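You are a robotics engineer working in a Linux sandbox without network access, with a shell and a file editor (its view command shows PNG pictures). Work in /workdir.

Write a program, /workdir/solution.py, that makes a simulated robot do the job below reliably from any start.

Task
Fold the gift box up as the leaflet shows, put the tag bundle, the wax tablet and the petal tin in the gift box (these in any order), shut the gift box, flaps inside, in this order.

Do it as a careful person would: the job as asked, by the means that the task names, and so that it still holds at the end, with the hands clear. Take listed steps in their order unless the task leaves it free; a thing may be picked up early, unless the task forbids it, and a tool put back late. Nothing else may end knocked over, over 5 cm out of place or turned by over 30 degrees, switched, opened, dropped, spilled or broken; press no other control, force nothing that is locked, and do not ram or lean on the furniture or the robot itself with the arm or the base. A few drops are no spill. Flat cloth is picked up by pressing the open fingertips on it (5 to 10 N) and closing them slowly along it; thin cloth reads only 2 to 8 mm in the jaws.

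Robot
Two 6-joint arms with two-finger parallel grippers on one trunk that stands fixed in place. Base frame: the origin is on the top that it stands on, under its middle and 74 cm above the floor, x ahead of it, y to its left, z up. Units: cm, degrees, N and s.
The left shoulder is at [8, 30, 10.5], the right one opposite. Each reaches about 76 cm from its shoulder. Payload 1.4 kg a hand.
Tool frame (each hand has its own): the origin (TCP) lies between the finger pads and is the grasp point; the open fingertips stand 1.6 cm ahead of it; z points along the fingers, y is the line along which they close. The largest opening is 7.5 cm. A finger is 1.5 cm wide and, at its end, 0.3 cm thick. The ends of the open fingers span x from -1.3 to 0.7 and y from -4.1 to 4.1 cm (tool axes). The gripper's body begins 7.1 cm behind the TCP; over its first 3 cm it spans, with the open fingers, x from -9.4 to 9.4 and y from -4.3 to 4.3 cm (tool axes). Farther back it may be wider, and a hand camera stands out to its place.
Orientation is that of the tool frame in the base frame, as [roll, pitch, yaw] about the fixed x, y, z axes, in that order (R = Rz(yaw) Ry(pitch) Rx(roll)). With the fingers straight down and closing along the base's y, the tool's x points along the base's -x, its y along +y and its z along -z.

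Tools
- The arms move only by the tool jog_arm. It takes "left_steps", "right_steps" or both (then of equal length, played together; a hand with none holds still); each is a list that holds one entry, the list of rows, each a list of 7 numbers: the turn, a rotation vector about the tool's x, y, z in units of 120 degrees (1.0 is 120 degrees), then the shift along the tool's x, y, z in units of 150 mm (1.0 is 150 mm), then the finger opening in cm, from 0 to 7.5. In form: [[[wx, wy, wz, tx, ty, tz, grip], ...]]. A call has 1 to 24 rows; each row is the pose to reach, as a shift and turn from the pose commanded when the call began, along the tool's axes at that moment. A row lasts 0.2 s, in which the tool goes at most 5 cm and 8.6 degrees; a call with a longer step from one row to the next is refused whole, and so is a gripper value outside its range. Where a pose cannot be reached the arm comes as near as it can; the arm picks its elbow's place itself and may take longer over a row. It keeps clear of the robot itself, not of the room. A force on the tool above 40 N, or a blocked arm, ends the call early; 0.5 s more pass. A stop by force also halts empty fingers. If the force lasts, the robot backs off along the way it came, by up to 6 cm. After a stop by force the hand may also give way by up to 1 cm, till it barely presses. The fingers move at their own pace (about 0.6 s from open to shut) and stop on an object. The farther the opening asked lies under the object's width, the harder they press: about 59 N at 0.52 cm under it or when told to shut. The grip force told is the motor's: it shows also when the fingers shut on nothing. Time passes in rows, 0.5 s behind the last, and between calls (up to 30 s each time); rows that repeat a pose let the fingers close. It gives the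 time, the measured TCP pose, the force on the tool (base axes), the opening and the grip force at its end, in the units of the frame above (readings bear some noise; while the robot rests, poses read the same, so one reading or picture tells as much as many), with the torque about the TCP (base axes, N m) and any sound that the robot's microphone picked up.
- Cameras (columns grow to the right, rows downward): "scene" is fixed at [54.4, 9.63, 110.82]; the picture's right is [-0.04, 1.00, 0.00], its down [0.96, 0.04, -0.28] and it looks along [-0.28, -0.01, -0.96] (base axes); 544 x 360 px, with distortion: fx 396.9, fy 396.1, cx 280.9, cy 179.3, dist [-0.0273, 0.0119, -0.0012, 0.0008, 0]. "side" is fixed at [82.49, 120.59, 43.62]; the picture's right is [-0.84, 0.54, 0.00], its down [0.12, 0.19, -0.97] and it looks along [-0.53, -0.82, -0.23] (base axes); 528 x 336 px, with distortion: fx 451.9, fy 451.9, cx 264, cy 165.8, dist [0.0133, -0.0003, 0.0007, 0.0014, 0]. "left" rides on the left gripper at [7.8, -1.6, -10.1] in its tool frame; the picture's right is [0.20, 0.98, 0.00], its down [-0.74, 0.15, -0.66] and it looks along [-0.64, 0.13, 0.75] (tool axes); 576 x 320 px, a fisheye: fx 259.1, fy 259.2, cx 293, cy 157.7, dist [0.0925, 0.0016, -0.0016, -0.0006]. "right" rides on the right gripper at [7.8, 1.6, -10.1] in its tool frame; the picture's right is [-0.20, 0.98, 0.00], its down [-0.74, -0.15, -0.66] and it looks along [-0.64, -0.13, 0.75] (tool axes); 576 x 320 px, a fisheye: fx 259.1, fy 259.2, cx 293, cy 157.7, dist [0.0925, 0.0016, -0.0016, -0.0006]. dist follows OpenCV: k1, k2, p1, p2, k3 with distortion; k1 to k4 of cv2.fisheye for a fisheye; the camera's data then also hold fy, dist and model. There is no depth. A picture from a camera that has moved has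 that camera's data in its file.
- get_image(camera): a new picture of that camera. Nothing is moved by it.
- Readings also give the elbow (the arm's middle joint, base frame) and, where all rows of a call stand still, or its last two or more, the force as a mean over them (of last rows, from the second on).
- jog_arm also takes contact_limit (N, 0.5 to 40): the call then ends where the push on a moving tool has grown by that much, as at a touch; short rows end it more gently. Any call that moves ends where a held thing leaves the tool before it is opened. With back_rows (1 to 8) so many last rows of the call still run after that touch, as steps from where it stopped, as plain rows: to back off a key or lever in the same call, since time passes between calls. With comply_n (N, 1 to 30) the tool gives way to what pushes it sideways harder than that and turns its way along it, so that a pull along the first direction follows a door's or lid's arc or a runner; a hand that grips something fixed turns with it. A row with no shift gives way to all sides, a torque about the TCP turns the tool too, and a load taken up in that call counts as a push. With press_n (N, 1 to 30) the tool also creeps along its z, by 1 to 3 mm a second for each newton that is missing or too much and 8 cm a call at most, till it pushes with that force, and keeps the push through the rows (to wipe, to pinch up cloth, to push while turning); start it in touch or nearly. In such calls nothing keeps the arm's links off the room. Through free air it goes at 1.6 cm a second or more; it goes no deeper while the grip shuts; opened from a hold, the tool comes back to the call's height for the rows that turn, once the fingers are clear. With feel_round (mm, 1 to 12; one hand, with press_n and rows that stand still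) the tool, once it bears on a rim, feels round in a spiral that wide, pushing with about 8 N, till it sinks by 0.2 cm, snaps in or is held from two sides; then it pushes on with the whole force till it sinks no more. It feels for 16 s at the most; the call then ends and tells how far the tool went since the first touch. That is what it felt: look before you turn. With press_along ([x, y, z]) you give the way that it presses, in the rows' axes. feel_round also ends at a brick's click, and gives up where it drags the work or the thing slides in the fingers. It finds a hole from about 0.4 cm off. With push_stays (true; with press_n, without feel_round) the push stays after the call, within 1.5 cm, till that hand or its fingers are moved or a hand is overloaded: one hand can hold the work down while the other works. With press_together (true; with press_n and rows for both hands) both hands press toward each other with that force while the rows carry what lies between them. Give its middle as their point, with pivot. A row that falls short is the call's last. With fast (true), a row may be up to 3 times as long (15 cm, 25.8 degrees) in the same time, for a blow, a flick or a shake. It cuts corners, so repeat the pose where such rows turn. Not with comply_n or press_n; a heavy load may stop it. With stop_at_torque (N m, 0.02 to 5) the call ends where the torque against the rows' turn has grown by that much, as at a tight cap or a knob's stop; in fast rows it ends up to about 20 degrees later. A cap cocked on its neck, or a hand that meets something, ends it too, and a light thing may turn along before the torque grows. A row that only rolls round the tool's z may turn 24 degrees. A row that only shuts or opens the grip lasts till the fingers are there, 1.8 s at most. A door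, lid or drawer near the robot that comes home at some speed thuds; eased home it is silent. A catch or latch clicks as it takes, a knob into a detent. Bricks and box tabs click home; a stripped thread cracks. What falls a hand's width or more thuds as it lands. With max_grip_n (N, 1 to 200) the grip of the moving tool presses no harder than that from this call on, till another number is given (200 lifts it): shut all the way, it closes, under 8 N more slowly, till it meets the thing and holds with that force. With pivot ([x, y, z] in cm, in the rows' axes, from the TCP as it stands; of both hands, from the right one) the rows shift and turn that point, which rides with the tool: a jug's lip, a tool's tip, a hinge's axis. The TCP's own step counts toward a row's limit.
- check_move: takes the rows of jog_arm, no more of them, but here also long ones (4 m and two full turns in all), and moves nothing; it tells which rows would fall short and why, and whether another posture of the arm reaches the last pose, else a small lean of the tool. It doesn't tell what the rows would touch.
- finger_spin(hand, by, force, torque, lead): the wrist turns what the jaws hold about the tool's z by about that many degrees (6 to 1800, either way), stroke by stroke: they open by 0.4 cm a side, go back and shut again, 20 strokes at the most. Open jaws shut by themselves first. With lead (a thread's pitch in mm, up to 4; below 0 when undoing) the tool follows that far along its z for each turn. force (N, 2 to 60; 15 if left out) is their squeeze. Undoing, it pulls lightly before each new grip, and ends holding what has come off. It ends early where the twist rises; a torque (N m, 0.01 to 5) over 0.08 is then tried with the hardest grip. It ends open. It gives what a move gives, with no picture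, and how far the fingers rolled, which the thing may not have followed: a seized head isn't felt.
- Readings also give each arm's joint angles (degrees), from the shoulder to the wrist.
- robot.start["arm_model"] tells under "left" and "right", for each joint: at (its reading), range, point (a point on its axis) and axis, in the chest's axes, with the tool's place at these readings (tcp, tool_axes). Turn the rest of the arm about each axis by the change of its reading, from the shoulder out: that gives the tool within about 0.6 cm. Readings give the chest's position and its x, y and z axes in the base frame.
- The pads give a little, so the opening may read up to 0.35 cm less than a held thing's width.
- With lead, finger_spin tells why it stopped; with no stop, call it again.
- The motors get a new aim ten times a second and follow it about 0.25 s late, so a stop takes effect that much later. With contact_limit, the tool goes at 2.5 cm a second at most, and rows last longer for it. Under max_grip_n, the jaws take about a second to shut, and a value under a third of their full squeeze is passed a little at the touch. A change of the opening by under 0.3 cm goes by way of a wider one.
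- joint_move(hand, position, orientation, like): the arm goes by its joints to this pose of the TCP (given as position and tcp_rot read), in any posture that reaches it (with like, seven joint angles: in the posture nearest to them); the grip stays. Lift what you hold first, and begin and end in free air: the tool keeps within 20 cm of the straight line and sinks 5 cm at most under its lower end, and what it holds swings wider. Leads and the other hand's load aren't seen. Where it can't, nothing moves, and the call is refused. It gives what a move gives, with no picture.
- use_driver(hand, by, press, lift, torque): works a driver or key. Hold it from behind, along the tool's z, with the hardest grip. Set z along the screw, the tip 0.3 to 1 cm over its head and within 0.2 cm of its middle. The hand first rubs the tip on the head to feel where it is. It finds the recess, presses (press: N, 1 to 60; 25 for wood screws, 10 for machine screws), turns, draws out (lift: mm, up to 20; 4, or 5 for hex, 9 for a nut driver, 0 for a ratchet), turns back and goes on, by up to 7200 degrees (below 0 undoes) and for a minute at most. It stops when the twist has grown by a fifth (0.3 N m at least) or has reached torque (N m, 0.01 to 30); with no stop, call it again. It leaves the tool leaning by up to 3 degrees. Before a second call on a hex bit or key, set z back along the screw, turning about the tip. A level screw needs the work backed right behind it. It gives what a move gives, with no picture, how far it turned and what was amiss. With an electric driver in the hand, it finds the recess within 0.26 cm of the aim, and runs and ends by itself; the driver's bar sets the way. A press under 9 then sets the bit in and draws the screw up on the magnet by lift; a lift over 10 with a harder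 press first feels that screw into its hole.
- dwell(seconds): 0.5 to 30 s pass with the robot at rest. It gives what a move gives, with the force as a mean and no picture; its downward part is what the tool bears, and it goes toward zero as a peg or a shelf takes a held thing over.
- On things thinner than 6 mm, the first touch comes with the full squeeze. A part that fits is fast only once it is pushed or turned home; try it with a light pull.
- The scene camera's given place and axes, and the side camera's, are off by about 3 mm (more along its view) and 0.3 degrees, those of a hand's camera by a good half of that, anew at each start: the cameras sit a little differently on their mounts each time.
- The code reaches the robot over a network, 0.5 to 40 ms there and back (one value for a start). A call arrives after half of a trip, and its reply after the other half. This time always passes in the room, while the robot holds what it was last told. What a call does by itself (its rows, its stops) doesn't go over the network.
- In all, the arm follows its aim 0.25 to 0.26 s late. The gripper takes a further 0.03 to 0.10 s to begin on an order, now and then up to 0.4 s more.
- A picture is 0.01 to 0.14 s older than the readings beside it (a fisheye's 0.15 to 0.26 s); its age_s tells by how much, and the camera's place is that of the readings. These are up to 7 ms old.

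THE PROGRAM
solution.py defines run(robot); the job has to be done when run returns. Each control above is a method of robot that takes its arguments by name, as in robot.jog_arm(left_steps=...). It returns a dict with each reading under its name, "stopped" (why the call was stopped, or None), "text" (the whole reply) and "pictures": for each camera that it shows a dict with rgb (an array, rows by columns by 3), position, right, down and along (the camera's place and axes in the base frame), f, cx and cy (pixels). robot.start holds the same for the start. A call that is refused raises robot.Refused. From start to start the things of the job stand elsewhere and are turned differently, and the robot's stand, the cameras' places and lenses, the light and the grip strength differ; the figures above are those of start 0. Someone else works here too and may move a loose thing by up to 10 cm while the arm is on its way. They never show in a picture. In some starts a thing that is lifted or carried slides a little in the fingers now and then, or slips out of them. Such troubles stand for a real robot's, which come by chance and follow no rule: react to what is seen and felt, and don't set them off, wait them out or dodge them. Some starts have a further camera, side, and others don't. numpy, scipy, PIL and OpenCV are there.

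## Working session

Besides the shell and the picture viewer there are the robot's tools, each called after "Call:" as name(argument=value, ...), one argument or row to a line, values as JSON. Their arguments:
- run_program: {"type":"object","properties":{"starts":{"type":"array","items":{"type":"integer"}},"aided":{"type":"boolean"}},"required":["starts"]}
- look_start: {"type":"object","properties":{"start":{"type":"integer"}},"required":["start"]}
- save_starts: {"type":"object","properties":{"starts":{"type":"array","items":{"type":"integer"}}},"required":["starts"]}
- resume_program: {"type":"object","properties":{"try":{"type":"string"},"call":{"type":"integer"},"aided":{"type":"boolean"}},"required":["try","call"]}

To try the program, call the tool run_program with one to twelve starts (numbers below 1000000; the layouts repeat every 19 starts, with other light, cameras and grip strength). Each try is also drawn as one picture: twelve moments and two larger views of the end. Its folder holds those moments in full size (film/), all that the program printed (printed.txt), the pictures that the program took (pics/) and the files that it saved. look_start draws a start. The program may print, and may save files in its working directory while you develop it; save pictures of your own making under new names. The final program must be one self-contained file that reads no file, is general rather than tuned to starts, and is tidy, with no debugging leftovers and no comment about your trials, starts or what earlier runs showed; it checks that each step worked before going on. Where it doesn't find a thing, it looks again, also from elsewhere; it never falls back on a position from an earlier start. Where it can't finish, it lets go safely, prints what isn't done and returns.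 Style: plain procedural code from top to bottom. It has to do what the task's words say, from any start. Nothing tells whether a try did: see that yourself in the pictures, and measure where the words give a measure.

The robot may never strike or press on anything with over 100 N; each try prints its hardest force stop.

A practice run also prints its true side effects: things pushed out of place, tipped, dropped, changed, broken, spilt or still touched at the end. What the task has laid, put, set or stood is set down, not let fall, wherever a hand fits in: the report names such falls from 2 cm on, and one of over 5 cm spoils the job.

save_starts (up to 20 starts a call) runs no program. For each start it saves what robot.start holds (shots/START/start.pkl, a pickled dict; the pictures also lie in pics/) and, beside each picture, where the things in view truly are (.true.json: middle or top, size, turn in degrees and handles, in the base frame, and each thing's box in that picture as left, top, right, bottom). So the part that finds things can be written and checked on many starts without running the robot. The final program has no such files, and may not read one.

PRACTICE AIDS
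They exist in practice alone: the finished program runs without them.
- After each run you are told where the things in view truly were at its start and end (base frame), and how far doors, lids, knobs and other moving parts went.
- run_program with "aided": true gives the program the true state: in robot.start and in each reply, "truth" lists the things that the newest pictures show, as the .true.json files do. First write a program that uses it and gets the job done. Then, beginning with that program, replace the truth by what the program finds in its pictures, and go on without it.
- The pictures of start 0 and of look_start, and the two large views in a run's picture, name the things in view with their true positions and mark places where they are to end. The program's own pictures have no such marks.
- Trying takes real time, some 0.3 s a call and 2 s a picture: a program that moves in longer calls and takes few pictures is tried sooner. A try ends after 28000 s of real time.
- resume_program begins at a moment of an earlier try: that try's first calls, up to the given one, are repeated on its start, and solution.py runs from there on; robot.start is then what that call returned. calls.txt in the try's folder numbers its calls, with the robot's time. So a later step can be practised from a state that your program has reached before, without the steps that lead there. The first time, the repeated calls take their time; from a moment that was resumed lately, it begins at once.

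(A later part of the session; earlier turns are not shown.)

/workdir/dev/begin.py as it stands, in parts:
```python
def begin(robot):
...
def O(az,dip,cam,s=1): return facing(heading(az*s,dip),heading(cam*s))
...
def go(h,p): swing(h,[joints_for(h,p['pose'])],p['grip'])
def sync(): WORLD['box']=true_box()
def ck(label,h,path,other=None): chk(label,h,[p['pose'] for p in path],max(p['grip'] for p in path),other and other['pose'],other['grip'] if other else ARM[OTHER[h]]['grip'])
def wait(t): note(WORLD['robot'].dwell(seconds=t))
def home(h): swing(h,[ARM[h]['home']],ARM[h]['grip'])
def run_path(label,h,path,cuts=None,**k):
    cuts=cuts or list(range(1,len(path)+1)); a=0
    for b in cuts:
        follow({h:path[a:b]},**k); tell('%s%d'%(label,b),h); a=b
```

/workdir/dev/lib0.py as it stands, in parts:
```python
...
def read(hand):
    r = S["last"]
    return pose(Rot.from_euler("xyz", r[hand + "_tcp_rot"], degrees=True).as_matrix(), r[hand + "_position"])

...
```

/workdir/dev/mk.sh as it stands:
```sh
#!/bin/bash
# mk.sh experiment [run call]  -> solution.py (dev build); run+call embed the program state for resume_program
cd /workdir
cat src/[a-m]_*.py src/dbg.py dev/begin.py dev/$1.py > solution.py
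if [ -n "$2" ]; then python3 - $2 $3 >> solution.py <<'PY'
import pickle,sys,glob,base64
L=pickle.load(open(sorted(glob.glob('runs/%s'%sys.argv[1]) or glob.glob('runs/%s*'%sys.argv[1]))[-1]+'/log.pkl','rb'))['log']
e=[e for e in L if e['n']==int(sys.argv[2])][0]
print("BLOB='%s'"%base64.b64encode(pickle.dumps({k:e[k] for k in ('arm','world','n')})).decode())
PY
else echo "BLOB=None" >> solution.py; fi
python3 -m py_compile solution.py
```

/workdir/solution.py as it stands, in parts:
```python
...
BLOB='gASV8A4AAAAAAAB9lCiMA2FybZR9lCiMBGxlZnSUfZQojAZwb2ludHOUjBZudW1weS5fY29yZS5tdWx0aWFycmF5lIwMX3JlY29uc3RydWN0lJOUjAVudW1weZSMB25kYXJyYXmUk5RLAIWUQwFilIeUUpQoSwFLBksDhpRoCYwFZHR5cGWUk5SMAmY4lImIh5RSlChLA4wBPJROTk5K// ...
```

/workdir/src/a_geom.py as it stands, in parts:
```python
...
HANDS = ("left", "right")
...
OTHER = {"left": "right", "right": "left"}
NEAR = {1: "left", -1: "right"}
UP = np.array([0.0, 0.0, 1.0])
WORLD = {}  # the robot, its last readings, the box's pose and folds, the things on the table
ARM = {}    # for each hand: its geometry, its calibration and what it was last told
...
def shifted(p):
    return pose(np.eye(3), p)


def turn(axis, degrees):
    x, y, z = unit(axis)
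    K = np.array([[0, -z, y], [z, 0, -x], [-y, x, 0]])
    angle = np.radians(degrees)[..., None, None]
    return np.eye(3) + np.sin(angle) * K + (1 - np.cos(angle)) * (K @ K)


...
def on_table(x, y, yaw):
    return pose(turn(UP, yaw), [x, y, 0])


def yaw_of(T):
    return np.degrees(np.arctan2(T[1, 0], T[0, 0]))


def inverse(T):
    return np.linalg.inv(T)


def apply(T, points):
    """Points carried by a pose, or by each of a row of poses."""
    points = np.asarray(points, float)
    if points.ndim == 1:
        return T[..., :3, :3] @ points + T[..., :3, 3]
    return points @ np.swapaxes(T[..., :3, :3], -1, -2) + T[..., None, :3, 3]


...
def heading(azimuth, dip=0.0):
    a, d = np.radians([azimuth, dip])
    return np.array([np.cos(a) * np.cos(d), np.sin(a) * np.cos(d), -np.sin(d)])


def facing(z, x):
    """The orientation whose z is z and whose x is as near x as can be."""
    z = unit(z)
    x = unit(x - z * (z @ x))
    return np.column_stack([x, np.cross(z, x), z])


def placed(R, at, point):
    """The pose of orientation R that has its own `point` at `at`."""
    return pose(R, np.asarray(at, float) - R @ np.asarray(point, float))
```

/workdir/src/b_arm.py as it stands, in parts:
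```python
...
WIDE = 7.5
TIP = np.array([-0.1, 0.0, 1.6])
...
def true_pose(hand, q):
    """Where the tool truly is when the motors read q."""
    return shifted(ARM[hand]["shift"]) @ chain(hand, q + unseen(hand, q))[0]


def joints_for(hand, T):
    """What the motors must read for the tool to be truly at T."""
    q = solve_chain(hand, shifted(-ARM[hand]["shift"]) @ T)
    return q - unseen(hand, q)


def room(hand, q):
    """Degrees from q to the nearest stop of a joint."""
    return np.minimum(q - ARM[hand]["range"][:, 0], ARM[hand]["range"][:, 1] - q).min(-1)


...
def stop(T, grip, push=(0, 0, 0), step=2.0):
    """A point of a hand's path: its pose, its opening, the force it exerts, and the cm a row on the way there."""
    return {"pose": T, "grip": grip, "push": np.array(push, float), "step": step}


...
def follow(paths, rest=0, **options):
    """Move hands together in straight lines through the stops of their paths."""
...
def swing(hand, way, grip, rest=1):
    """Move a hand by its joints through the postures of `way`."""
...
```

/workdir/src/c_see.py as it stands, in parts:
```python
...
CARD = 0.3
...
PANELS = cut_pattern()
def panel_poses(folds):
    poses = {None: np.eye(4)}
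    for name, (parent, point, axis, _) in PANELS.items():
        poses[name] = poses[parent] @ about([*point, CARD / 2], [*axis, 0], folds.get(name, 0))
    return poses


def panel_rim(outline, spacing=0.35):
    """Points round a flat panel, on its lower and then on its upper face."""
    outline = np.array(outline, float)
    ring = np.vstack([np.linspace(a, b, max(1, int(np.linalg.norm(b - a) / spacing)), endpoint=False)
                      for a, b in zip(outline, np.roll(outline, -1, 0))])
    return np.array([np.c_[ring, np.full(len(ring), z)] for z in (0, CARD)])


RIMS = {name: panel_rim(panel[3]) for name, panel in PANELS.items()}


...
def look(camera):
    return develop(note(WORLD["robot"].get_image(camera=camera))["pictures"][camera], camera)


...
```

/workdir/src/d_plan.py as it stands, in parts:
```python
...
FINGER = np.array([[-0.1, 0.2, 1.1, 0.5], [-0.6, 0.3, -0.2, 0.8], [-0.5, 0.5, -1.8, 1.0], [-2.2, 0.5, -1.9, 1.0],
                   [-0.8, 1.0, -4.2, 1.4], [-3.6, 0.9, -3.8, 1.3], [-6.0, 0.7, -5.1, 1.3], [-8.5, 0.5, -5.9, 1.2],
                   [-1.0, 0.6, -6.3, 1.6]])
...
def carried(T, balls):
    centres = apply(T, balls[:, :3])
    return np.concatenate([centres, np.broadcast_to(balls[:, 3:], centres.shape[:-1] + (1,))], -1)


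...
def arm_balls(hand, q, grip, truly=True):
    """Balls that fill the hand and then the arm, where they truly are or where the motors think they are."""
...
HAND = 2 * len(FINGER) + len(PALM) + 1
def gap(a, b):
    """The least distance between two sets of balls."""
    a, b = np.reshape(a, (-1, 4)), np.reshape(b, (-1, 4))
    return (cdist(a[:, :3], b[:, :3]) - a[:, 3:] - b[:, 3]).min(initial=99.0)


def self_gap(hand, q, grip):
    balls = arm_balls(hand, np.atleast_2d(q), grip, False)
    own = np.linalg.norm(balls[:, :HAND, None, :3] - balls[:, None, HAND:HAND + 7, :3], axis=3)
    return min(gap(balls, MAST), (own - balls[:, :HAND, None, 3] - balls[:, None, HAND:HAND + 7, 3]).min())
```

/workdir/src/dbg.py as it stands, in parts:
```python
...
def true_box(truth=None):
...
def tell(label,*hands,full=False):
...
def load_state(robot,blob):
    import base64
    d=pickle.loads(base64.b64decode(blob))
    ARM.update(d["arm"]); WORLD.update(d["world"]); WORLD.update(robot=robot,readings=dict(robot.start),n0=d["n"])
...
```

Call:
resume_program(
  try="014_start0",
  call=36,
  aided=true,
)

```text
start 0: the program ran to its end; ended at 274 s after 69 calls; force stops 0; side effects: none; picture: runs/017_start0/film.png
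truly, at the start (base frame, cm): gift box middle [18.3, 0.5, 0.2], turned 89.0 degrees; tag bundle middle [12.6, -19.4, 0.8], turned -97.0 degrees; gift box inside top [18.2, 0.5, 0.3], turned 89.0 degrees; wax tablet middle [27.2, -32.1, 0.8], turned 33.0 degrees; petal tin middle [31.2, 24.4, 0.9], turned -63.0 degrees; gift box right front ear middle [27.2, 11.7, 0.2], turned to -0.0 degrees (shut 90.0, open 0.0); gift box left front ear middle [26.8, -10.9, 0.2], turned to -0.0 degrees (shut 90.0, open 0.0); gift box right side middle [18.5, 11.8, 0.2], turned to 0.0 degrees (shut 90.0, open 0.0); gift box left side middle [18.1, -10.8, 0.2], turned to 0.0 degrees (shut 90.0, open 0.0); gift box inner wall middle [31.7, 0.3, 0.2], turned to 0.0 degrees (shut 90.0, open 0.0); gift box wall top middle [29.2, 0.3, 0.2], turned to -0.0 degrees (shut 90.0, open 0.0); gift box front wall middle [26.8, 0.4, 0.2], turned to -0.0 degrees (shut 90.0, open 0.0); gift box right back ear middle [10.2, 12.0, 0.2], turned to 0.0 degrees (shut 90.0, open 0.0); gift box left back ear middle [9.8, -10.6, 0.2], turned to 0.0 degrees (shut 90.0, open 0.0); gift box back wall middle [9.9, 0.7, 0.2], turned to -0.0 degrees (shut 90.0, open 0.0); gift box right lid wing middle [1.9, 11.1, 0.2], turned to 0.0 degrees (shut 90.0, open 0.0)
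truly, at the end (base frame, cm): gift box middle [34.1, -0.3, 0.2], turned 89.0 degrees; tag bundle middle [12.6, -19.4, 0.8], turned -97.0 degrees; gift box inside top [33.9, -0.3, 0.3], turned 89.0 degrees; wax tablet middle [27.2, -32.1, 0.8], turned 33.0 degrees; petal tin middle [31.2, 24.4, 0.9], turned -63.0 degrees; gift box left front ear middle [42.4, -9.7, 2.3], turned to 4.3 degrees (shut 90.0, open 0.0); gift box left side middle [33.8, -9.7, 2.3], turned to 82.1 degrees (shut 90.0, open 0.0); gift box right front ear middle [42.9, 8.9, 2.3], turned to 1.3 degrees (shut 90.0, open 0.0); gift box right side middle [34.3, 9.1, 2.3], turned to 82.8 degrees (shut 90.0, open 0.0); gift box right back ear middle [26.0, 9.4, 2.3], turned to -0.6 degrees (shut 90.0, open 0.0); gift box left back ear middle [25.5, -9.5, 2.3], turned to 0.6 degrees (shut 90.0, open 0.0); gift box right lid wing middle [17.8, 10.4, 0.2], turned to 0.4 degrees (shut 90.0, open 0.0); gift box front wall middle [42.5, -0.5, 0.1], turned to -1.6 degrees (shut 90.0, open 0.0); gift box wall top middle [45.0, -0.6, 0.0], turned to -0.1 degrees (shut 90.0, open 0.0); gift box left lid wing middle [17.2, -10.1, 0.2], turned to 0.2 degrees (shut 90.0, open 0.0); gift box inner wall middle [47.4, -0.6, 0.0], turned to -0.0 degrees (shut 90.0, open 0.0)
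truly, parts that move: gift box right front ear turns from 90 (shut) to 0 (open) degrees: -0 at the start, -9.8 to 6.8 on the way, 1.3 at the end; gift box left front ear turns from 90 (shut) to 0 (open) degrees: -0 at the start, -7.1 to 17.4 on the way, 4.3 at the end; gift box right side turns from 90 (shut) to 0 (open) degrees: 0 at the start, 0 to 139.1 on the way, 82.8 at the end; gift box left side turns from 90 (shut) to 0 (open) degrees: 0 at the start, 0 to 137.8 on the way, 82.1 at the end; gift box inner wall turns from 90 (shut) to 0 (open) degrees: 0 at the start, 0 to 0 on the way, -0 at the end; gift box wall top turns from 90 (shut) to 0 (open) degrees: -0 at the start, -0.1 to -0 on the way, -0.1 at the end; gift box front wall turns from 90 (shut) to 0 (open) degrees: -0 at the start, -7.6 to -0 on the way, -1.6 at the end; gift box right back ear turns from 90 (shut) to 0 (open) degrees: 0 at the start, -9.8 to 14.6 on the way, -0.6 at the end
(-9.9 8.2 2.1) d(-3.2 2.0 -0.2) F(-9 6 5)
[67] e7: box(0.2 -0.3 -1.7) | l tip(-9.9 8.2 2.2) d(-4.7 1.9 -0.2) F(-13 6 4)
[68] e8: box(0.2 -0.3 -1.4) S+=101 | l tip(-9.8 8.3 2.2) d(-5.6 1.4 -0.1) F(-14 5 3)
[69] e11: box(0.3 -0.3 -1.6) BE+=-1 S+=83 BW=0 | l tip(-8.8 7.4 6.7) d(0.1 0.1 -0.3) F(0 2 -4)
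[69] off: box(0.3 -0.3 -1.6) S+=83 FW=-2
hold: room 29 self 15.3 other 24.0/24.5 table 2.6 [38. 18. 91. 59. 81.  1.]
[76] hold: | l tip(-1.3 4.6 -0.2) d(-0.3 0.7 -0.5) F(0 -1 28)
side: room 38 self 14.0 other 9.1/9.1 table -2.0 [  2.  19. 106.  50.  46.  11.]
[78] s3: | r tip(4.7 -12.4 -3.0) d(0.3 -0.1 0.0) F(5 -2 -1)
[79] s4: S-=10 | r tip(4.4 -12.6 -0.8) d(0.1 -0.2 -0.9) F(1 -0 -6)
[80] s5: S-=22 | r tip(4.3 -12.4 0.3) d(-0.1 -0.5 -1.4) F(1 -2 -8)
[81] s6: S-=47 | r tip(4.3 -11.4 1.9) d(-0.1 -0.6 -1.0) F(0 -4 -6)
[82] s7: S-=76 | r tip(4.3 -9.9 2.6) d(-0.0 -0.7 -0.7) F(0 -6 -5)
[83] s8: S-=104 | r tip(4.3 -8.5 2.6) d(-0.0 -0.6 -0.5) F(-6 -5 1)
[84] s9: S-=132 | r tip(4.2 -7.2 1.9) d(-0.1 -0.4 -0.5) F(2 -4 6)
[85] s10: FE-=-2 BE-=-2 S-=136 | r tip(4.3 -7.0 1.8) d(-0.0 -0.3 -0.4) F(-3 -8 6)
[87] 30: box(0.1 0.2 0.9) FE-=-7 BE-=-7 S-=138 | r tip(4.2 -7.0 1.7) d(0.2 -0.1 -0.5) F(-2 -5 6)
[88] off: box(0.1 0.2 0.9) FE+=1 S+=83 S-=82 FW=-2
ear: room 25 self 18.1 other 3.7/4.0 table 4.5 [24. 30. 75. 63. 79. 33.]
[90] e4: box(0.1 0.1 0.9) FE-=8 BE-=-1 S-=89 | r tip(8.7 -9.2 2.4) d(-0.1 -0.7 0.1) F(-7 -4 -0)
[91] e6: box(0.1 0.1 0.9) FE-=17 S-=117 FW=-8 | r tip(7.9 -7.8 2.1) d(1.7 -1.4 -0.2) F(10 -1 2)
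[92] e7: box(0.1 0.1 0.9) FE-=4 S-=129 FW=-2 | r tip(6.5 -7.6 2.1) d(1.9 -1.1 -0.1) F(9 -1 1)
[93] e8: box(0.1 0.1 0.9) S-=131 | r tip(5.5 -7.4 2.3) d(1.9 -0.5 0.0) F(8 0 1)
[94] e11: box(0.2 0.1 0.9) S-=82 | r tip(8.2 -7.8 6.5) d(-0.0 -0.3 -0.5) F(-1 0 -5)
[94] off: box(0.2 0.1 0.9) FE+=1 FE-=4 S+=83 S-=82 FW=-2
ear: room 41 self 8.6 other 2.0/3.5 table 4.5 [ 39. -12. 125.  47.  84.  19.]
[96] e4: box(0.2 0.1 0.9) BE-=10 S-=97 | r tip(-9.7 -8.8 2.0) d(-0.3 -0.6 -0.3) F(-3 -5 -1)
[97] e6: box(0.2 0.1 0.9) tilt1 BE-=13 S-=108 BW=-3 LID=2 | r tip(-9.4 -8.2 2.0) d(-2.8 -2.1 -0.3) F(-10 -7 4)
[98] e7: box(0.2 0.1 0.9) tilt1 | r tip(-9.4 -8.3 2.0) d(-4.2 -2.0 -0.3) F(-12 -7 4)
[99] e8: box(0.3 0.2 1.1) tilt1 S-=105 | r tip(-8.6 -8.8 1.8) d(-4.3 -2.0 -0.5) F(-12 -6 3)
[100] e11: box(0.3 0.2 1.2) BE-=1 S-=82 BW=0 LID=0 | r tip(-8.7 -7.6 6.8) d(0.3 -0.3 -0.2) F(1 -1 -4)
[100] off: box(0.3 0.2 1.2) FE+=1 S+=83 S-=82 FW=-2
[105] end: box(0.3 0.2 1.2) FE+=1 FE-=4 S+=83 S-=82 FW=-2
```

```bash
cd /workdir && cut -c1-170 $(ls -d runs/* | tail -1)/printed.txt | head -34
```

```text
[39] drag: box(8.2 -0.4 -1.6) | l tip(-6.2 -0.2 0.4) d(-0.2 0.3 0.0) F(-8 4 9)
[40] drag: box(1.1 -0.3 1.3) | l tip(-6.1 -0.2 0.4) d(0.0 0.4 -0.0) F(-7 5 9)
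[33.48 -0.13] -1.1454363242375465
hold: room 38 self 17.1 other 23.1/23.1 table 2.5 [41. 11. 99. 50. 84. 14.]
[45] hold: | r tip(-1.8 -4.7 -0.5) d(-0.9 -0.7 -0.7) F(2 2 26)
side: room 25 self 13.2 other 9.1/9.8 table -1.9 [ 4. 28. 93. 63. 44.  1.]
[47] s3: | l tip(4.2 12.3 -3.0) d(-0.3 0.1 -0.0) F(3 0 -1)
[48] s4: S+=8 | l tip(4.2 12.7 -0.9) d(-0.2 0.3 -1.1) F(-1 1 -5)
[49] s5: S+=21 | l tip(4.1 12.5 0.1) d(-0.3 0.6 -1.6) F(0 3 -8)
[50] s6: S+=46 | l tip(4.0 11.5 1.7) d(-0.3 0.8 -1.2) F(-1 5 -5)
[51] s7: S+=77 | l tip(4.0 9.8 2.6) d(-0.3 0.6 -0.8) F(-0 5 -4)
[52] s8: S+=108 | l tip(4.0 8.4 2.6) d(-0.3 0.6 -0.5) F(-1 6 3)
[53] s9: S+=135 | l tip(4.0 7.2 1.9) d(-0.3 0.3 -0.5) F(0 5 7)
[54] s10: FE+=-4 BE+=-4 S+=137 | l tip(4.0 7.1 1.9) d(-0.3 0.4 -0.4) F(-5 7 7)
[56] 30: box(0.2 -0.2 -1.3) FE+=-10 BE+=-10 S+=139 | l tip(4.1 7.1 1.8) d(0.0 0.1 -0.4) F(-4 6 7)
[57] off: box(0.2 -0.2 -1.4) S+=83
ear: room 12 self 13.6 other 3.7/4.7 table 4.5 [24. 40. 61. 76. 78. 23.]
[59] e4: box(0.2 -0.2 -1.4) FE+=7 BE+=-1 S+=89 | l tip(8.7 9.2 2.4) d(-0.0 0.5 0.0) F(-9 4 -1)
[60] e6: box(0.2 -0.2 -1.4) FE+=4 S+=127 FW=-2 | l tip(7.2 7.8 2.1) d(1.1 1.3 -0.3) F(9 1 2)
[61] e7: box(0.2 -0.2 -1.4) FE+=2 S+=131 | l tip(6.7 7.5 2.2) d(2.1 1.0 -0.2) F(10 1 2)
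[62] e8: box(0.2 -0.2 -1.4) S+=129 | l tip(5.4 7.5 2.4) d(1.9 0.5 0.1) F(8 -1 2)
[63] e11: box(0.2 -0.2 -1.4) S+=83 | l tip(8.3 8.0 6.9) d(0.1 0.3 -0.1) F(-5 2 -3)
[63] off: box(0.2 -0.2 -1.4) FE+=1 S+=83 FW=-2
ear: room 35 self 7.5 other 2.0/1.9 table 4.5 [ 35.  -6. 121.  53.  81.   5.]
[65] e4: box(0.2 -0.2 -1.4) BE+=12 S+=96 | l tip(-9.9 8.7 2.0) d(-0.5 0.5 -0.3) F(-4 5 -2)
[66] e6: box(0.2 -0.2 -1.4) BE+=14 S+=102 BW=-1 | l tip(-9.9 8.2 2.1) d(-3.2 2.0 -0.2) F(-9 6 5)
[67] e7: box(0.2 -0.3 -1.7) | l tip(-9.9 8.2 2.2) d(-4.7 1.9 -0.2) F(-13 6 4)
[68] e8: box(0.2 -0.3 -1.4) S+=101 | l tip(-9.8 8.3 2.2) d(-5.6 1.4 -0.1) F(-14 5 3)
[69] e11: box(0.3 -0.3 -1.6) BE+=-1 S+=83 BW=0 | l tip(-8.8 7.4 6.7) d(0.1 0.1 -0.3) F(0 2 -4)
[69] off: box(0.3 -0.3 -1.6) S+=83 FW=-2
hold: room 29 self 15.3 other 24.0/24.5 table 2.6 [38. 18. 91. 59. 81.  1.]
[76] hold: | l tip(-1.3 4.6 -0.2) d(-0.3 0.7 -0.5) F(0 -1 28)
side: room 38 self 14.0 other 9.1/9.1 table -2.0 [  2.  19. 106.  50.  46.  11.]
[78] s3: | r tip(4.7 -12.4 -3.0) d(0.3 -0.1 0.0) F(5 -2 -1)
```

```bash
cd /workdir && cat >> src/d_plan.py <<'E'


def box_points(box, folds):
    """Points all over the card, panel by panel."""
    poses = panel_poses(folds)
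    return {name: apply(box @ poses[name], GRIDS[name]) for name in PANELS}


def box_shape(changes=None, touched=(), box=None):
    """The box, with some folds changed, as an obstacle: all of it for a hand, less the touched panels for its fingers."""
    points = box_points(WORLD["box"] if box is None else box, {**WORLD["folds"], **(changes or {})})
    untouched = [points[name] for name in points if name not in touched]
    return cKDTree(np.vstack(list(points.values()))), np.vstack(untouched + [-99 * UP])


def finger_gap(T, grip, points):
    x, y, z = apply(inverse(T), points).T
    y = np.abs(y) - grip / 2
    thickness = np.minimum(0.76 - 0.29 * z, 2.2)
    slope = 0.75 * (z - np.interp(x, [-9.4, -6, -4, -2, -0.7, 0.7], [-5, -3.9, -2.4, 0, 1.6, 3.4]))
    return np.max([-y, y - thickness, x - 0.6, -9.4 - x, z - 1.6, -7.1 - z, slope], axis=0).min()


def thing_balls(but=None):
    return np.vstack([[0, 0, -99, 0]] + [carried(thing["pose"], thing["balls"]) for name, thing in WORLD["things"].items() if name != but])


def margins(hand, path, qs):
    """How much room a path leaves to each kind of obstacle, in units of what is just comfortable; the quick checks come first."""
    grip = max(point["grip"] for point in path)
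    yield "joints", min(room(hand, qs).min() - 2, 100 - np.abs(np.diff(qs, axis=0)).max(initial=0)) / 8
    balls = arm_balls(hand, qs, grip)
    ahead, aside, height = np.moveaxis(apply(inverse(WORLD["table"]), balls[..., :3]) - balls[..., 3:], -1, 0)
    yield "table", np.maximum(ahead, height)[:, 4:HAND].min() / 0.7
    yield "walls", min(aside.min() - WORLD["bounds"][1], ahead.min() - WORLD["bounds"][0])
    yield "itself", (self_gap(hand, qs, grip) - 1) / 1.5
    yield "things", gap(balls[:, :HAND], thing_balls(path[0].get("thing"))) / 0.8
    shaped = [(point, own[len(FINGER) * 2:]) for point, own in zip(path, balls) if "shape" in point]
    yield "palm", min([(point["shape"][0].query(own[:, :3], distance_upper_bound=9)[0] - own[:, 3]).min() for point, own in shaped] + [9])
    yield "fingers", min([finger_gap(point["pose"], point["grip"], point["shape"][1]) for point, _ in shaped] + [9]) / 0.4


def strain(margin):
    return np.exp(-max(margin, -3)) + 10 * (margin < 0)


def shortlist(hand, options, count):
    """The best few of the (cost, path) options, with what they cost once their lack of room is counted."""
    best = []
    for cost, path in sorted(options, key=lambda option: option[0]):
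        limit = best[-1][0] if len(best) == count else 25
        if cost > limit:
            break
        qs = joints_for(hand, np.array([point["pose"] for point in path]))
        for _, margin in margins(hand, path, qs):
            cost += strain(margin)
            if cost > limit:
                break
        else:
            best = sorted(best + [(cost, path, qs)], key=lambda option: option[0])[:count]
    return best


def both_ways(hand, qs, grip):
    return [arm_balls(hand, qs, grip, truly) for truly in (True, False)]


def arms_gap(first, second):
    """The gap between two arms, the lesser of the true one and the one that the motors reckon with."""
    return min(gap(a, b) for a, b in zip(first, second))


def choose(options, counts=(16, 40)):
    """The pair of paths, one of each hand's options, that leaves most room, and its cost."""
    lists = [[(cost, path, both_ways(hand, qs, max(point["grip"] for point in path)))
              for cost, path, qs in shortlist(hand, options[hand], count)] for hand, count in zip(options, counts)]
    best = (np.inf, None)
    for first, second in sorted(itertools.product(*lists), key=lambda pair: pair[0][0] + pair[1][0]):
        if first[0] + second[0] > best[0]:
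            break
        cost = first[0] + second[0] + strain((arms_gap(first[2], second[2]) - 1) / 2)
        if cost < best[0]:
            best = (cost, dict(zip(options, (first[1], second[1]))))
    return best


def reach(hand, goal):
    """Swing a hand through free air to a stop, by the shortest way found that keeps clear."""
    first, last, grip = ARM[hand]["aim"], joints_for(hand, goal["pose"]), max(goal["grip"], ARM[hand]["grip"])
    other = both_ways(OTHER[hand], ARM[OTHER[hand]]["aim"], ARM[OTHER[hand]]["grip"])
    shape, chance = box_shape(), np.random.default_rng(0)

    def cost_of(way, limit):
        way = [first, *way]
        qs = np.vstack([np.linspace(a, b, 2 + int(np.abs((b - a) * [1, 1, 1, 0.7, 0.6, 0.4]).max() / 4)) for a, b in zip(way, way[1:])])
        path = [dict(goal, pose=T, grip=grip, shape=shape) for T in true_pose(hand, qs)]
        cost = len(qs) / 80
        for name, margin in margins(hand, path, qs):
            cost += strain(margin if name in ("joints", "walls") else margin / (4 if name == "fingers" else 2))
            if cost > limit:
                return cost
        return cost + strain((arms_gap(both_ways(hand, qs, grip), other) - 1) / 2)

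    raised = [[joints_for(hand, shifted(height * UP) @ true_pose(hand, q)) for q in (first, last)] for height in (5, 10, 16)]
    ways = [[last]] + [[*way, last] for way in raised] + [[way[0], ARM[hand]["home"], way[1], last] for way in raised]
    ways += [[(first + last) / 2 + chance.normal([0, -5, -15, 0, 0, 0], [20, 12, 15, 20, 15, 25]), last] for _ in range(25)]
    best = (np.inf, None)
    for way in ways:
        best = min(best, (cost_of(way, best[0]), way), key=lambda option: option[0])
    return swing(hand, best[1], goal["grip"])
E
python3 - <<'E'
s=open('/workdir/src/c_see.py').read()
s=s.replace('''RIMS = {name: panel_rim(panel[3]) for name, panel in PANELS.items()}
''','''def panel_grid(outline):
    """Points all over a flat panel."""
    grid = np.stack(np.meshgrid(*map(np.arange, np.min(outline, 0), np.max(outline, 0), (0.7, 0.7))), -1).reshape(-1, 2)
    inside = [point for point in grid if cv2.pointPolygonTest(np.float32(outline), tuple(point), False) > 0]
    return np.array([[x, y, CARD / 2] for x, y in [*inside, *panel_rim(outline)[0, :, :2]]])


RIMS = {name: panel_rim(panel[3]) for name, panel in PANELS.items()}
GRIDS = {name: panel_grid(panel[3]) for name, panel in PANELS.items()}
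''')
open('/workdir/src/c_see.py','w').write(s)
E
cat > src/f_fold.py <<'E'


# ---------------------------------------------------------------- folding

PRESS = (0, 0, -22)


def at_box(R, place, grip=0.0, push=(0, 0, 0), step=2.0, point=TIP, **more):
    """A stop given in the box's frame."""
    return dict(stop(WORLD["box"] @ placed(R, place, point), grip, WORLD["box"][:3, :3] @ push, step), **more)


def leanings(hand, place, dips, swerves, rolls):
    """Orientations in the box's frame round the one that comes naturally to a hand at that place."""
    away = np.asarray(place, float)[:2] - apply(inverse(WORLD["box"]), ARM[hand]["points"][0])[:2]
    azimuth = np.degrees(np.arctan2(away[1], away[0]))
    return [facing(heading(azimuth + swerve, dip), heading(azimuth + swerve, dip + 90)) @ turn(UP, roll)
            for dip in dips for swerve in swerves for roll in rolls]


def resting(hand):
    """Options for a hand that has nothing to do."""
    return [(abs(swung) / 100, [stop(true_pose(hand, ARM[hand]["home"] + [swung, -15, -5, 5, 0, 0]), ARM[hand]["grip"])])
            for swung in (0, -25, 25, 50)]


def holding(hand, places, shapes, height=7):
    """Options for pressing the card on the table with the shut fingertips, at one of the places."""
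    return [(0.0, [at_box(R, [*place, height], shape=shapes[0]), at_box(R, [*place, CARD + 0.1], step=1.0, shape=shapes[0]),
                   at_box(R, [*place, CARD], push=PRESS, shape=shapes[-1])])
            for place in places for R in leanings(hand, place, (75, 62), (-60, -30, 0, 30, 60), (-90, -45, 0, 45, 90))]


def let_go(hand, path):
    follow({hand: [dict(path[-1], push=np.zeros(3)), path[0]]})


def start_together(paths):
    """Bring the second hand to its hold and then the first to the start of its path."""
    worker, holder = paths
    rest = resting(worker)[0][1][0]
    goal = both_ways(holder, joints_for(holder, np.array([point["pose"] for point in paths[holder]])), WIDE)
    if arms_gap(both_ways(worker, ARM[worker]["aim"], ARM[worker]["grip"]), goal) < 5:
        reach(worker, rest)
    reach(holder, paths[holder][0])
    if paths[holder][1:]:
        follow({holder: paths[holder][1:]})
    reach(worker, paths[worker][0])


def twisting(name, angle, grips):
    """Options for gripping a panel and turning it about its crease. A grip is a place on the flat blank and the fingers' heading there."""
    now = WORLD["folds"].get(name, 0)
    angles = [*np.linspace(now + 20, angle, 7), *np.linspace(angle, 0.55 * angle, 4)[1:]]
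    poses = [WORLD["box"] @ panel_poses({**WORLD["folds"], name: a})[name] for a in angles]
    shapes = [box_shape({name: a}, [name]) for a in angles]
    options = []
    for cost, place, azimuth in grips:
        for flip in (90, -90):
            grip = placed(facing(heading(azimuth), heading(azimuth + flip)), [*place, CARD / 2], TIP)
            back = shifted([0, 0, -4.5])
            path = [dict(stop(poses[0] @ grip @ back, 4.0), shape=shapes[0]), dict(stop(poses[0] @ grip, 4.0, step=1.0), shape=shapes[0])]
            path += [dict(stop(T @ grip, 0.0, step=1.0), shape=shape) for T, shape in zip(poses, shapes)]
            path += [dict(stop(poses[-1] @ grip @ shift, 2.0), shape=shapes[-1]) for shift in (np.eye(4), back)]
            options.append((cost, path))
    return options
E
cat >> src/dbg.py <<'E'
TRUE_NAME={"right front ear":("front ear",1),"left front ear":("front ear",-1),"right back ear":("back ear",1),"left back ear":("back ear",-1),"right side":("side",1),"left side":("side",-1),"front wall":"front","wall top":"top","inner wall":"inner","back wall":"back","lid":"lid","lid flap":"flap","right lid wing":("wing",1),"left lid wing":("wing",-1)}
def true_folds():
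    return {TRUE_NAME[x["name"][9:]]:x["now"] for x in WORLD["readings"].get("truth",[]) if x["name"][9:] in TRUE_NAME}
def show(label,cost,paths):
    out="PLAN %s %.2f"%(label,cost); bw=[]
    for h,path in (paths or {}).items():
        qs=joints_for(h,np.array([p["pose"] for p in path])); bw.append(both_ways(h,qs,max(p["grip"] for p in path)))
        T=inverse(WORLD["box"])@path[min(1,len(path)-1)]["pose"]; z=T[:3,2]
        out+=" | %s az%.0f dip%.0f cam%.0f"%(h[0],np.degrees(np.arctan2(z[1],z[0])),np.degrees(np.arcsin(np.clip(-z[2],-1,1))),yaw_of(T))+"".join(" %s %.1f"%m for m in margins(h,path,qs) if m[1]<1.5)
    if len(bw)==2: out+=" | gap %.1f"%arms_gap(*bw)
    print(out); return paths
E
python3 - <<'E'
s=open('/workdir/dev/begin.py').read()
s=s.replace("def sync(): WORLD['box']=true_box()","""def sync():
    WORLD['box']=true_box(); WORLD['folds']={**WORLD['folds'],**true_folds()}
    WORLD.setdefault('table',on_table(35.8,0,0)); WORLD.setdefault('things',{}); WORLD.setdefault('bounds',(-50,-45))""")
open('/workdir/dev/begin.py','w').write(s)
E
cat > dev/e11.py <<'E'
def ear(kind,s):
    h=NEAR[s]; o=OTHER[h]; name=(kind,s); e=1 if kind=='front ear' else -1
    t=time.time()
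    grips=[(abs(b)/100,(e*(5.9+r),11.2*s),-90*s+b) for r in (2.6,3.2) for b in (-30,-15,0,15,30)]
    opts=[(c+(140-a)/30,p) for a in (140,125) for c,p in twisting(name,a,grips)]
    paths=show(name,*choose({h:opts,o:holding(o,[(u,-5*s) for u in (-3,0,1.5)],[box_shape(touched=['floor'])])}))
    print(time.time()-t)
    start_together(paths); p=paths[h]
    follow({h:p[1:2]},rest=1); tell('at',h); follow({h:p[2:3]},rest=2); tell('grip %.2f'%WORLD['readings'][h+'_width'],h)
    follow({h:p[3:6]}); tell('mid',h); follow({h:p[6:9]},rest=2); tell('end',h); wait(10)
    follow({h:p[9:12]}); follow({h:p[12:13]},rest=1); follow({h:p[13:]}); let_go(o,paths[o]); tell('off',full=True); sync()
def main(robot):
    load_state(robot,BLOB); sync()
    for s in (1,-1):
        for kind in ('front ear','back ear'): ear(kind,s)
    for h in HANDS: reach(h,resting(h)[0][1][0])
    look('scene'); look('side')
E
dev/mk.sh e11 017 105 && time python3 dev/dry.py 017 105
```

```text
PLAN ('front ear', 1) 1.46 | l az-42 dip71 cam161 | r az42 dip75 cam176 | gap 2.8
0.49180030822753906
PLAN ('back ear', 1) 2.21 | l az-90 dip83 cam19 joints 0.0 fingers 1.1 | r az42 dip75 cam176 | gap 1.5
0.7261950969696045
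PLAN ('front ear', -1) 1.07 | r az45 dip70 cam-158 fingers 0.8 | l az-43 dip75 cam47 | gap 4.6
0.6003339290618896
PLAN ('back ear', -1) 1.47 | r az90 dip82 cam-20 fingers 1.1 | l az-39 dip75 cam-173 | gap 1.3
0.7721884250640869
real	0m4.091s
user	0m3.775s
sys	0m0.501s
```

Call:
resume_program(
  try="017_start0",
  call=105,
  aided=true,
)

```text
start 0: the program ran to its end; ended at 451 s after 57 calls; force stops 0; side effects: none; picture: runs/018_start0/film.png
truly, at the start (base frame, cm): gift box middle [18.3, 0.5, 0.2], turned 89.0 degrees; tag bundle middle [12.6, -19.4, 0.8], turned -97.0 degrees; gift box inside top [18.2, 0.5, 0.3], turned 89.0 degrees; wax tablet middle [27.2, -32.1, 0.8], turned 33.0 degrees; petal tin middle [31.2, 24.4, 0.9], turned -63.0 degrees; gift box right front ear middle [27.2, 11.7, 0.2], turned to -0.0 degrees (shut 90.0, open 0.0); gift box left front ear middle [26.8, -10.9, 0.2], turned to -0.0 degrees (shut 90.0, open 0.0); gift box right side middle [18.5, 11.8, 0.2], turned to 0.0 degrees (shut 90.0, open 0.0); gift box left side middle [18.1, -10.8, 0.2], turned to 0.0 degrees (shut 90.0, open 0.0); gift box inner wall middle [31.7, 0.3, 0.2], turned to 0.0 degrees (shut 90.0, open 0.0); gift box wall top middle [29.2, 0.3, 0.2], turned to -0.0 degrees (shut 90.0, open 0.0); gift box front wall middle [26.8, 0.4, 0.2], turned to -0.0 degrees (shut 90.0, open 0.0); gift box right back ear middle [10.2, 12.0, 0.2], turned to 0.0 degrees (shut 90.0, open 0.0); gift box left back ear middle [9.8, -10.6, 0.2], turned to 0.0 degrees (shut 90.0, open 0.0); gift box back wall middle [9.9, 0.7, 0.2], turned to -0.0 degrees (shut 90.0, open 0.0); gift box right lid wing middle [1.9, 11.1, 0.2], turned to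 0.0 degrees (shut 90.0, open 0.0)
truly, at the end (base frame, cm): gift box middle [33.5, -0.4, 0.2], turned 89.0 degrees; tag bundle middle [12.6, -19.4, 0.8], turned -97.0 degrees; gift box inside top [33.3, -0.4, 0.3], turned 89.0 degrees; wax tablet middle [27.2, -32.1, 0.8], turned 33.0 degrees; petal tin middle [31.2, 24.4, 0.9], turned -63.0 degrees; gift box left side middle [33.4, -9.8, 2.3], turned to 82.1 degrees (shut 90.0, open 0.0); gift box right side middle [33.6, 9.1, 2.3], turned to 82.3 degrees (shut 90.0, open 0.0); gift box left front ear middle [39.9, -7.3, 2.6], turned to 77.8 degrees (shut 90.0, open 0.0); gift box right front ear middle [40.4, 6.4, 2.6], turned to 70.3 degrees (shut 90.0, open 0.0); gift box left back ear middle [26.9, -7.4, 2.6], turned to 76.7 degrees (shut 90.0, open 0.0); gift box right back ear middle [27.1, 6.8, 2.6], turned to 76.4 degrees (shut 90.0, open 0.0); gift box left lid wing middle [16.8, -10.5, 0.2], turned to 0.1 degrees (shut 90.0, open 0.0); gift box right lid wing middle [17.0, 10.1, 0.2], turned to 0.3 degrees (shut 90.0, open 0.0); gift box front wall middle [41.9, -0.5, 0.1], turned to -1.3 degrees (shut 90.0, open 0.0); gift box wall top middle [44.4, -0.5, 0.0], turned to -0.1 degrees (shut 90.0, open 0.0); gift box inner wall middle [46.9, -0.5, 0.0], turned to -0.0 degrees (shut 90.0, open 0.0)
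truly, parts that move: gift box right front ear turns from 90 (shut) to 0 (open) degrees: -0 at the start, -9.8 to 125.2 on the way, 70.3 at the end; gift box left front ear turns from 90 (shut) to 0 (open) degrees: -0 at the start, -7.1 to 140 on the way, 77.8 at the end; gift box right side turns from 90 (shut) to 0 (open) degrees: 0 at the start, 0 to 139.1 on the way, 82.3 at the end; gift box left side turns from 90 (shut) to 0 (open) degrees: 0 at the start, 0 to 137.8 on the way, 82.1 at the end; gift box inner wall turns from 90 (shut) to 0 (open) degrees: 0 at the start, 0 to 0 on the way, -0 at the end; gift box wall top turns from 90 (shut) to 0 (open) degrees: -0 at the start, -0.1 to -0 on the way, -0.1 at the end; gift box front wall turns from 90 (shut) to 0 (open) degrees: -0 at the start, -7.6 to -0 on the way, -1.3 at the end; gift box right back ear turns from 90 (shut) to 0 (open) degrees: 0 at the start, -9.8 to 138.4 on the way, 76.4 at the end
PLAN ('front ear', 1) 1.46 | l az-42 dip71 cam161 | r az42 dip75 cam176 | gap 2.8
0.4252755641937256
[109] at: FE+=1 FE-=4 S+=83 S-=82 FW=-2 | l tip(8.8 8.2 2.4) d(-0.1 -0.0 0.1) F(2 0 3) w4.00
[110] grip 0.20: FE+=21 S+=84 | l tip(8.9 8.3 2.5) d(0.0 0.1 0.1) F(-6 3 0) w0.20
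[111] mid: FE+=72 | l tip(7.0 6.6 2.7) d(0.2 0.2 0.1) F(9 -3 2) w0.20
[112] end: FE+=125 S+=85 | l tip(4.4 7.0 2.7) d(0.3 0.2 0.1) F(10 -1 4) w0.23
[117] off: box(-0.2 0.1 1.0) FE+=70 FE-=4 S+=83 S-=82 FW=-2
PLAN ('back ear', 1) 2.03 | l az-90 dip83 cam19 joints 0.2 fingers 1.1 | r az41 dip75 cam175 | gap 1.4
0.5567333698272705
[123] at: | l tip(-8.5 8.6 2.2) d(-0.2 0.1 -0.2) F(1 0 3) w3.97
[124] grip 0.19: BE+=19 | l tip(-8.2 8.4 2.2) d(0.1 -0.1 -0.1) F(-4 3 1) w0.19
[125] mid: BE+=78 | l tip(-6.1 6.7 2.4) d(0.2 -0.2 -0.1) F(-4 4 -2) w0.19
[126] end: box(-0.2 0.1 0.8) BE+=138 S+=81 | l tip(-3.4 7.5 2.2) d(0.2 -0.2 -0.2) F(-4 4 -2) w0.22
[131] off: box(-0.3 0.1 1.3) FE+=70 FE-=4 BE+=76 S+=82 S-=82 FW=-1
PLAN ('front ear', -1) 1.38 | r az45 dip70 cam-158 joints 1.3 fingers 0.8 | l az-41 dip75 cam-175 | gap 2.9
0.5484998226165771
[136] at: | r tip(8.7 -8.2 2.3) d(-0.1 -0.1 -0.1) F(0 -1 3) w4.02
[137] grip 0.20: FE-=24 | r tip(8.7 -8.2 2.3) d(-0.1 -0.1 -0.1) F(-7 -6 0) w0.20
[138] mid: FE-=80 | r tip(6.5 -6.4 2.6) d(0.2 -0.2 0.0) F(8 2 2) w0.20
[139] end: FE-=139 | r tip(3.7 -7.5 2.6) d(0.3 -0.2 0.1) F(6 2 2) w0.21
[144] off: box(-0.1 -0.1 -0.6) FE+=70 FE-=78 BE+=76 S+=82 S-=82 FW=-1
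PLAN ('back ear', -1) 1.40 | r az90 dip82 cam-20 fingers 1.1 | l az-41 dip75 cam-175 | gap 1.6
0.5818305015563965
[150] at: | r tip(-8.3 -8.8 2.2) d(-0.0 -0.3 -0.1) F(2 0 3) w3.98
[151] grip 0.20: box(0.0 -0.1 -0.1) BE-=21 | r tip(-8.2 -8.3 2.2) d(0.1 0.1 -0.1) F(-2 -5 0) w0.20
[152] mid: box(0.0 -0.1 -0.1) BE-=78 | r tip(-6.2 -6.9 2.4) d(0.2 -0.1 -0.1) F(-4 -4 -2) w0.20
[153] end: box(-0.0 -0.2 -0.4) BE-=139 | r tip(-3.8 -7.7 2.2) d(0.1 -0.1 -0.2) F(-4 -4 -2) w0.20
[158] off: box(-0.1 -0.2 -0.9) FE+=70 FE-=78 BE+=76 BE-=77 S+=82 S-=82 FW=-1
```

```bash
cd /workdir && python3 - <<'E'
s=open('/workdir/src/f_fold.py').read()
a=s.index('def twisting')
s=s[:a]+'''def stages(*folds):
    """The box's folds in small steps through the given changes."""
    marks = list(itertools.accumulate(folds, lambda done, more: {**done, **more}, initial=WORLD["folds"]))[1:]
    steps = marks[:1]
    for a, b in zip(marks, marks[1:]):
        count = 1 + int(sum(abs(b[name] - a.get(name, 0)) for name in b) / 21)
        steps += [{name: a.get(name, 0) * (1 - t) + b[name] * t for name in b} for t in np.linspace(0, 1, count + 1)[1:]]
    return steps


def twisting(name, folds, grips):
    """Options for gripping a panel and carrying it through folds. A grip is a place on the flat blank and the fingers' heading there."""
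    poses = [WORLD["box"] @ panel_poses(each)[name] for each in folds]
    shapes = [box_shape(each, [name]) for each in folds]
    options = []
    for cost, place, azimuth in grips:
        for flip in (90, -90):
            grip = placed(facing(heading(azimuth), heading(azimuth + flip)), [*place, CARD / 2], TIP)
            back = shifted([0, 0, -4.5])
            path = [dict(stop(poses[0] @ grip @ back, 4.0), shape=shapes[0]), dict(stop(poses[0] @ grip, 4.0, step=1.0), shape=shapes[0])]
            path += [dict(stop(T @ grip, 0.0, step=1.0), shape=shape) for T, shape in zip(poses, shapes)]
            path += [dict(stop(poses[-1] @ grip @ shift, 2.0), shape=shapes[-1]) for shift in (np.eye(4), back)]
            options.append((cost, path))
    return options
'''
open('/workdir/src/f_fold.py','w').write(s)
E
cat > dev/e12.py <<'E'
def main(robot):
    load_state(robot,BLOB); sync()
    s=1; h=NEAR[s]; o=OTHER[h]
    grips=[(abs(b)/200,(13.6,6.8*s),(-90+b)*s) for b in (30,15,0,-15,-30,-45)]
    F=stages({'front':0},{'front':90},{'top':30,'inner':30},{'top':11,'inner':11,'front':50})
    hold=holding(o,[(u,-4*s) for u in (-3,-9)],[box_shape(touched=['floor','back','lid'])])
    paths=show('front',*choose({h:twisting('inner',F,grips),o:hold}))
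    start_together(paths); p=paths[h]
    follow({h:p[1:2]},rest=1); tell('at',h); follow({h:p[2:3]},rest=2); tell('grip',h)
    run_path('f',h,p[3:],[2,3,4,5,8,len(p)-5,len(p)-4,len(p)-3]); tell('off',full=True); sync()
    if WORLD['folds']['front']<20: WORLD['folds'].update(front=48,top=11,inner=11)
    F=stages({},{'front':90,'top':15,'inner':15},{'top':90,'inner':90})
    shapes=[box_shape(f,['inner','top']) for f in F]
    opts=[]
    for lean in (0,12,24,36):
      for back in (0,8):
        path=[]
        for f,shape in zip(F,shapes):
            a=f['front']+f['top']+f['inner']
            R=turn([0,-1,0],np.interp(a,[100,250],[back,27]))@O(-90,90-lean,90,s)
            path.append(at_box(R,apply(panel_poses(f)['inner'],[14,1*s,-.25]),step=.6,shape=shape,push=np.interp(a,[90,180,270],[0,3,6])*panel_poses(f)['inner'][:3,2]))
        sh=lambda p,d: dict(p,pose=shifted(WORLD['box'][:3,:3]@d)@p['pose'],push=np.zeros(3))
        opts.append((lean/100+back/20,[sh(path[0],[2.5,0,3]),sh(path[0],[2.5,0,0]),sh(path[0],[1,0,0])]+path[1:]+[sh(path[-1],[-2,0,0]),sh(path[-1],[-2,0,7])]))
    pp=show('roll',*choose({h:opts,o:[(0,paths[o][-1:])]})); p=pp[h]
    reach(h,p[0]); run_path('r',h,p[1:-2],[2,4,5,6,7,8,9,10,11,len(p)-3]); look('left'); look('side')
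    follow({h:[dict(p[-3],push=p[-3]['push']*2)]},rest=2); tell('hard',h,full=True)
    follow({h:p[-2:]}); let_go(o,paths[o]); tell('off',full=True)
    for h in HANDS: reach(h,resting(h)[0][1][0])
    look('scene'); look('side')
E
dev/mk.sh e12 018 162 && time python3 dev/dry.py 018 162
```

```text
PLAN front 12.52 | l az-90 dip0 cam-180 joints -0.5 table 0.8 fingers 1.1 | r az25 dip62 cam-106 | gap 11.0
PLAN roll 2.00 | l az-73 dip65 cam86 joints 1.3 | r az25 dip62 cam-106 | gap 1.4
real	0m1.283s
user	0m1.415s
sys	0m0.051s
```

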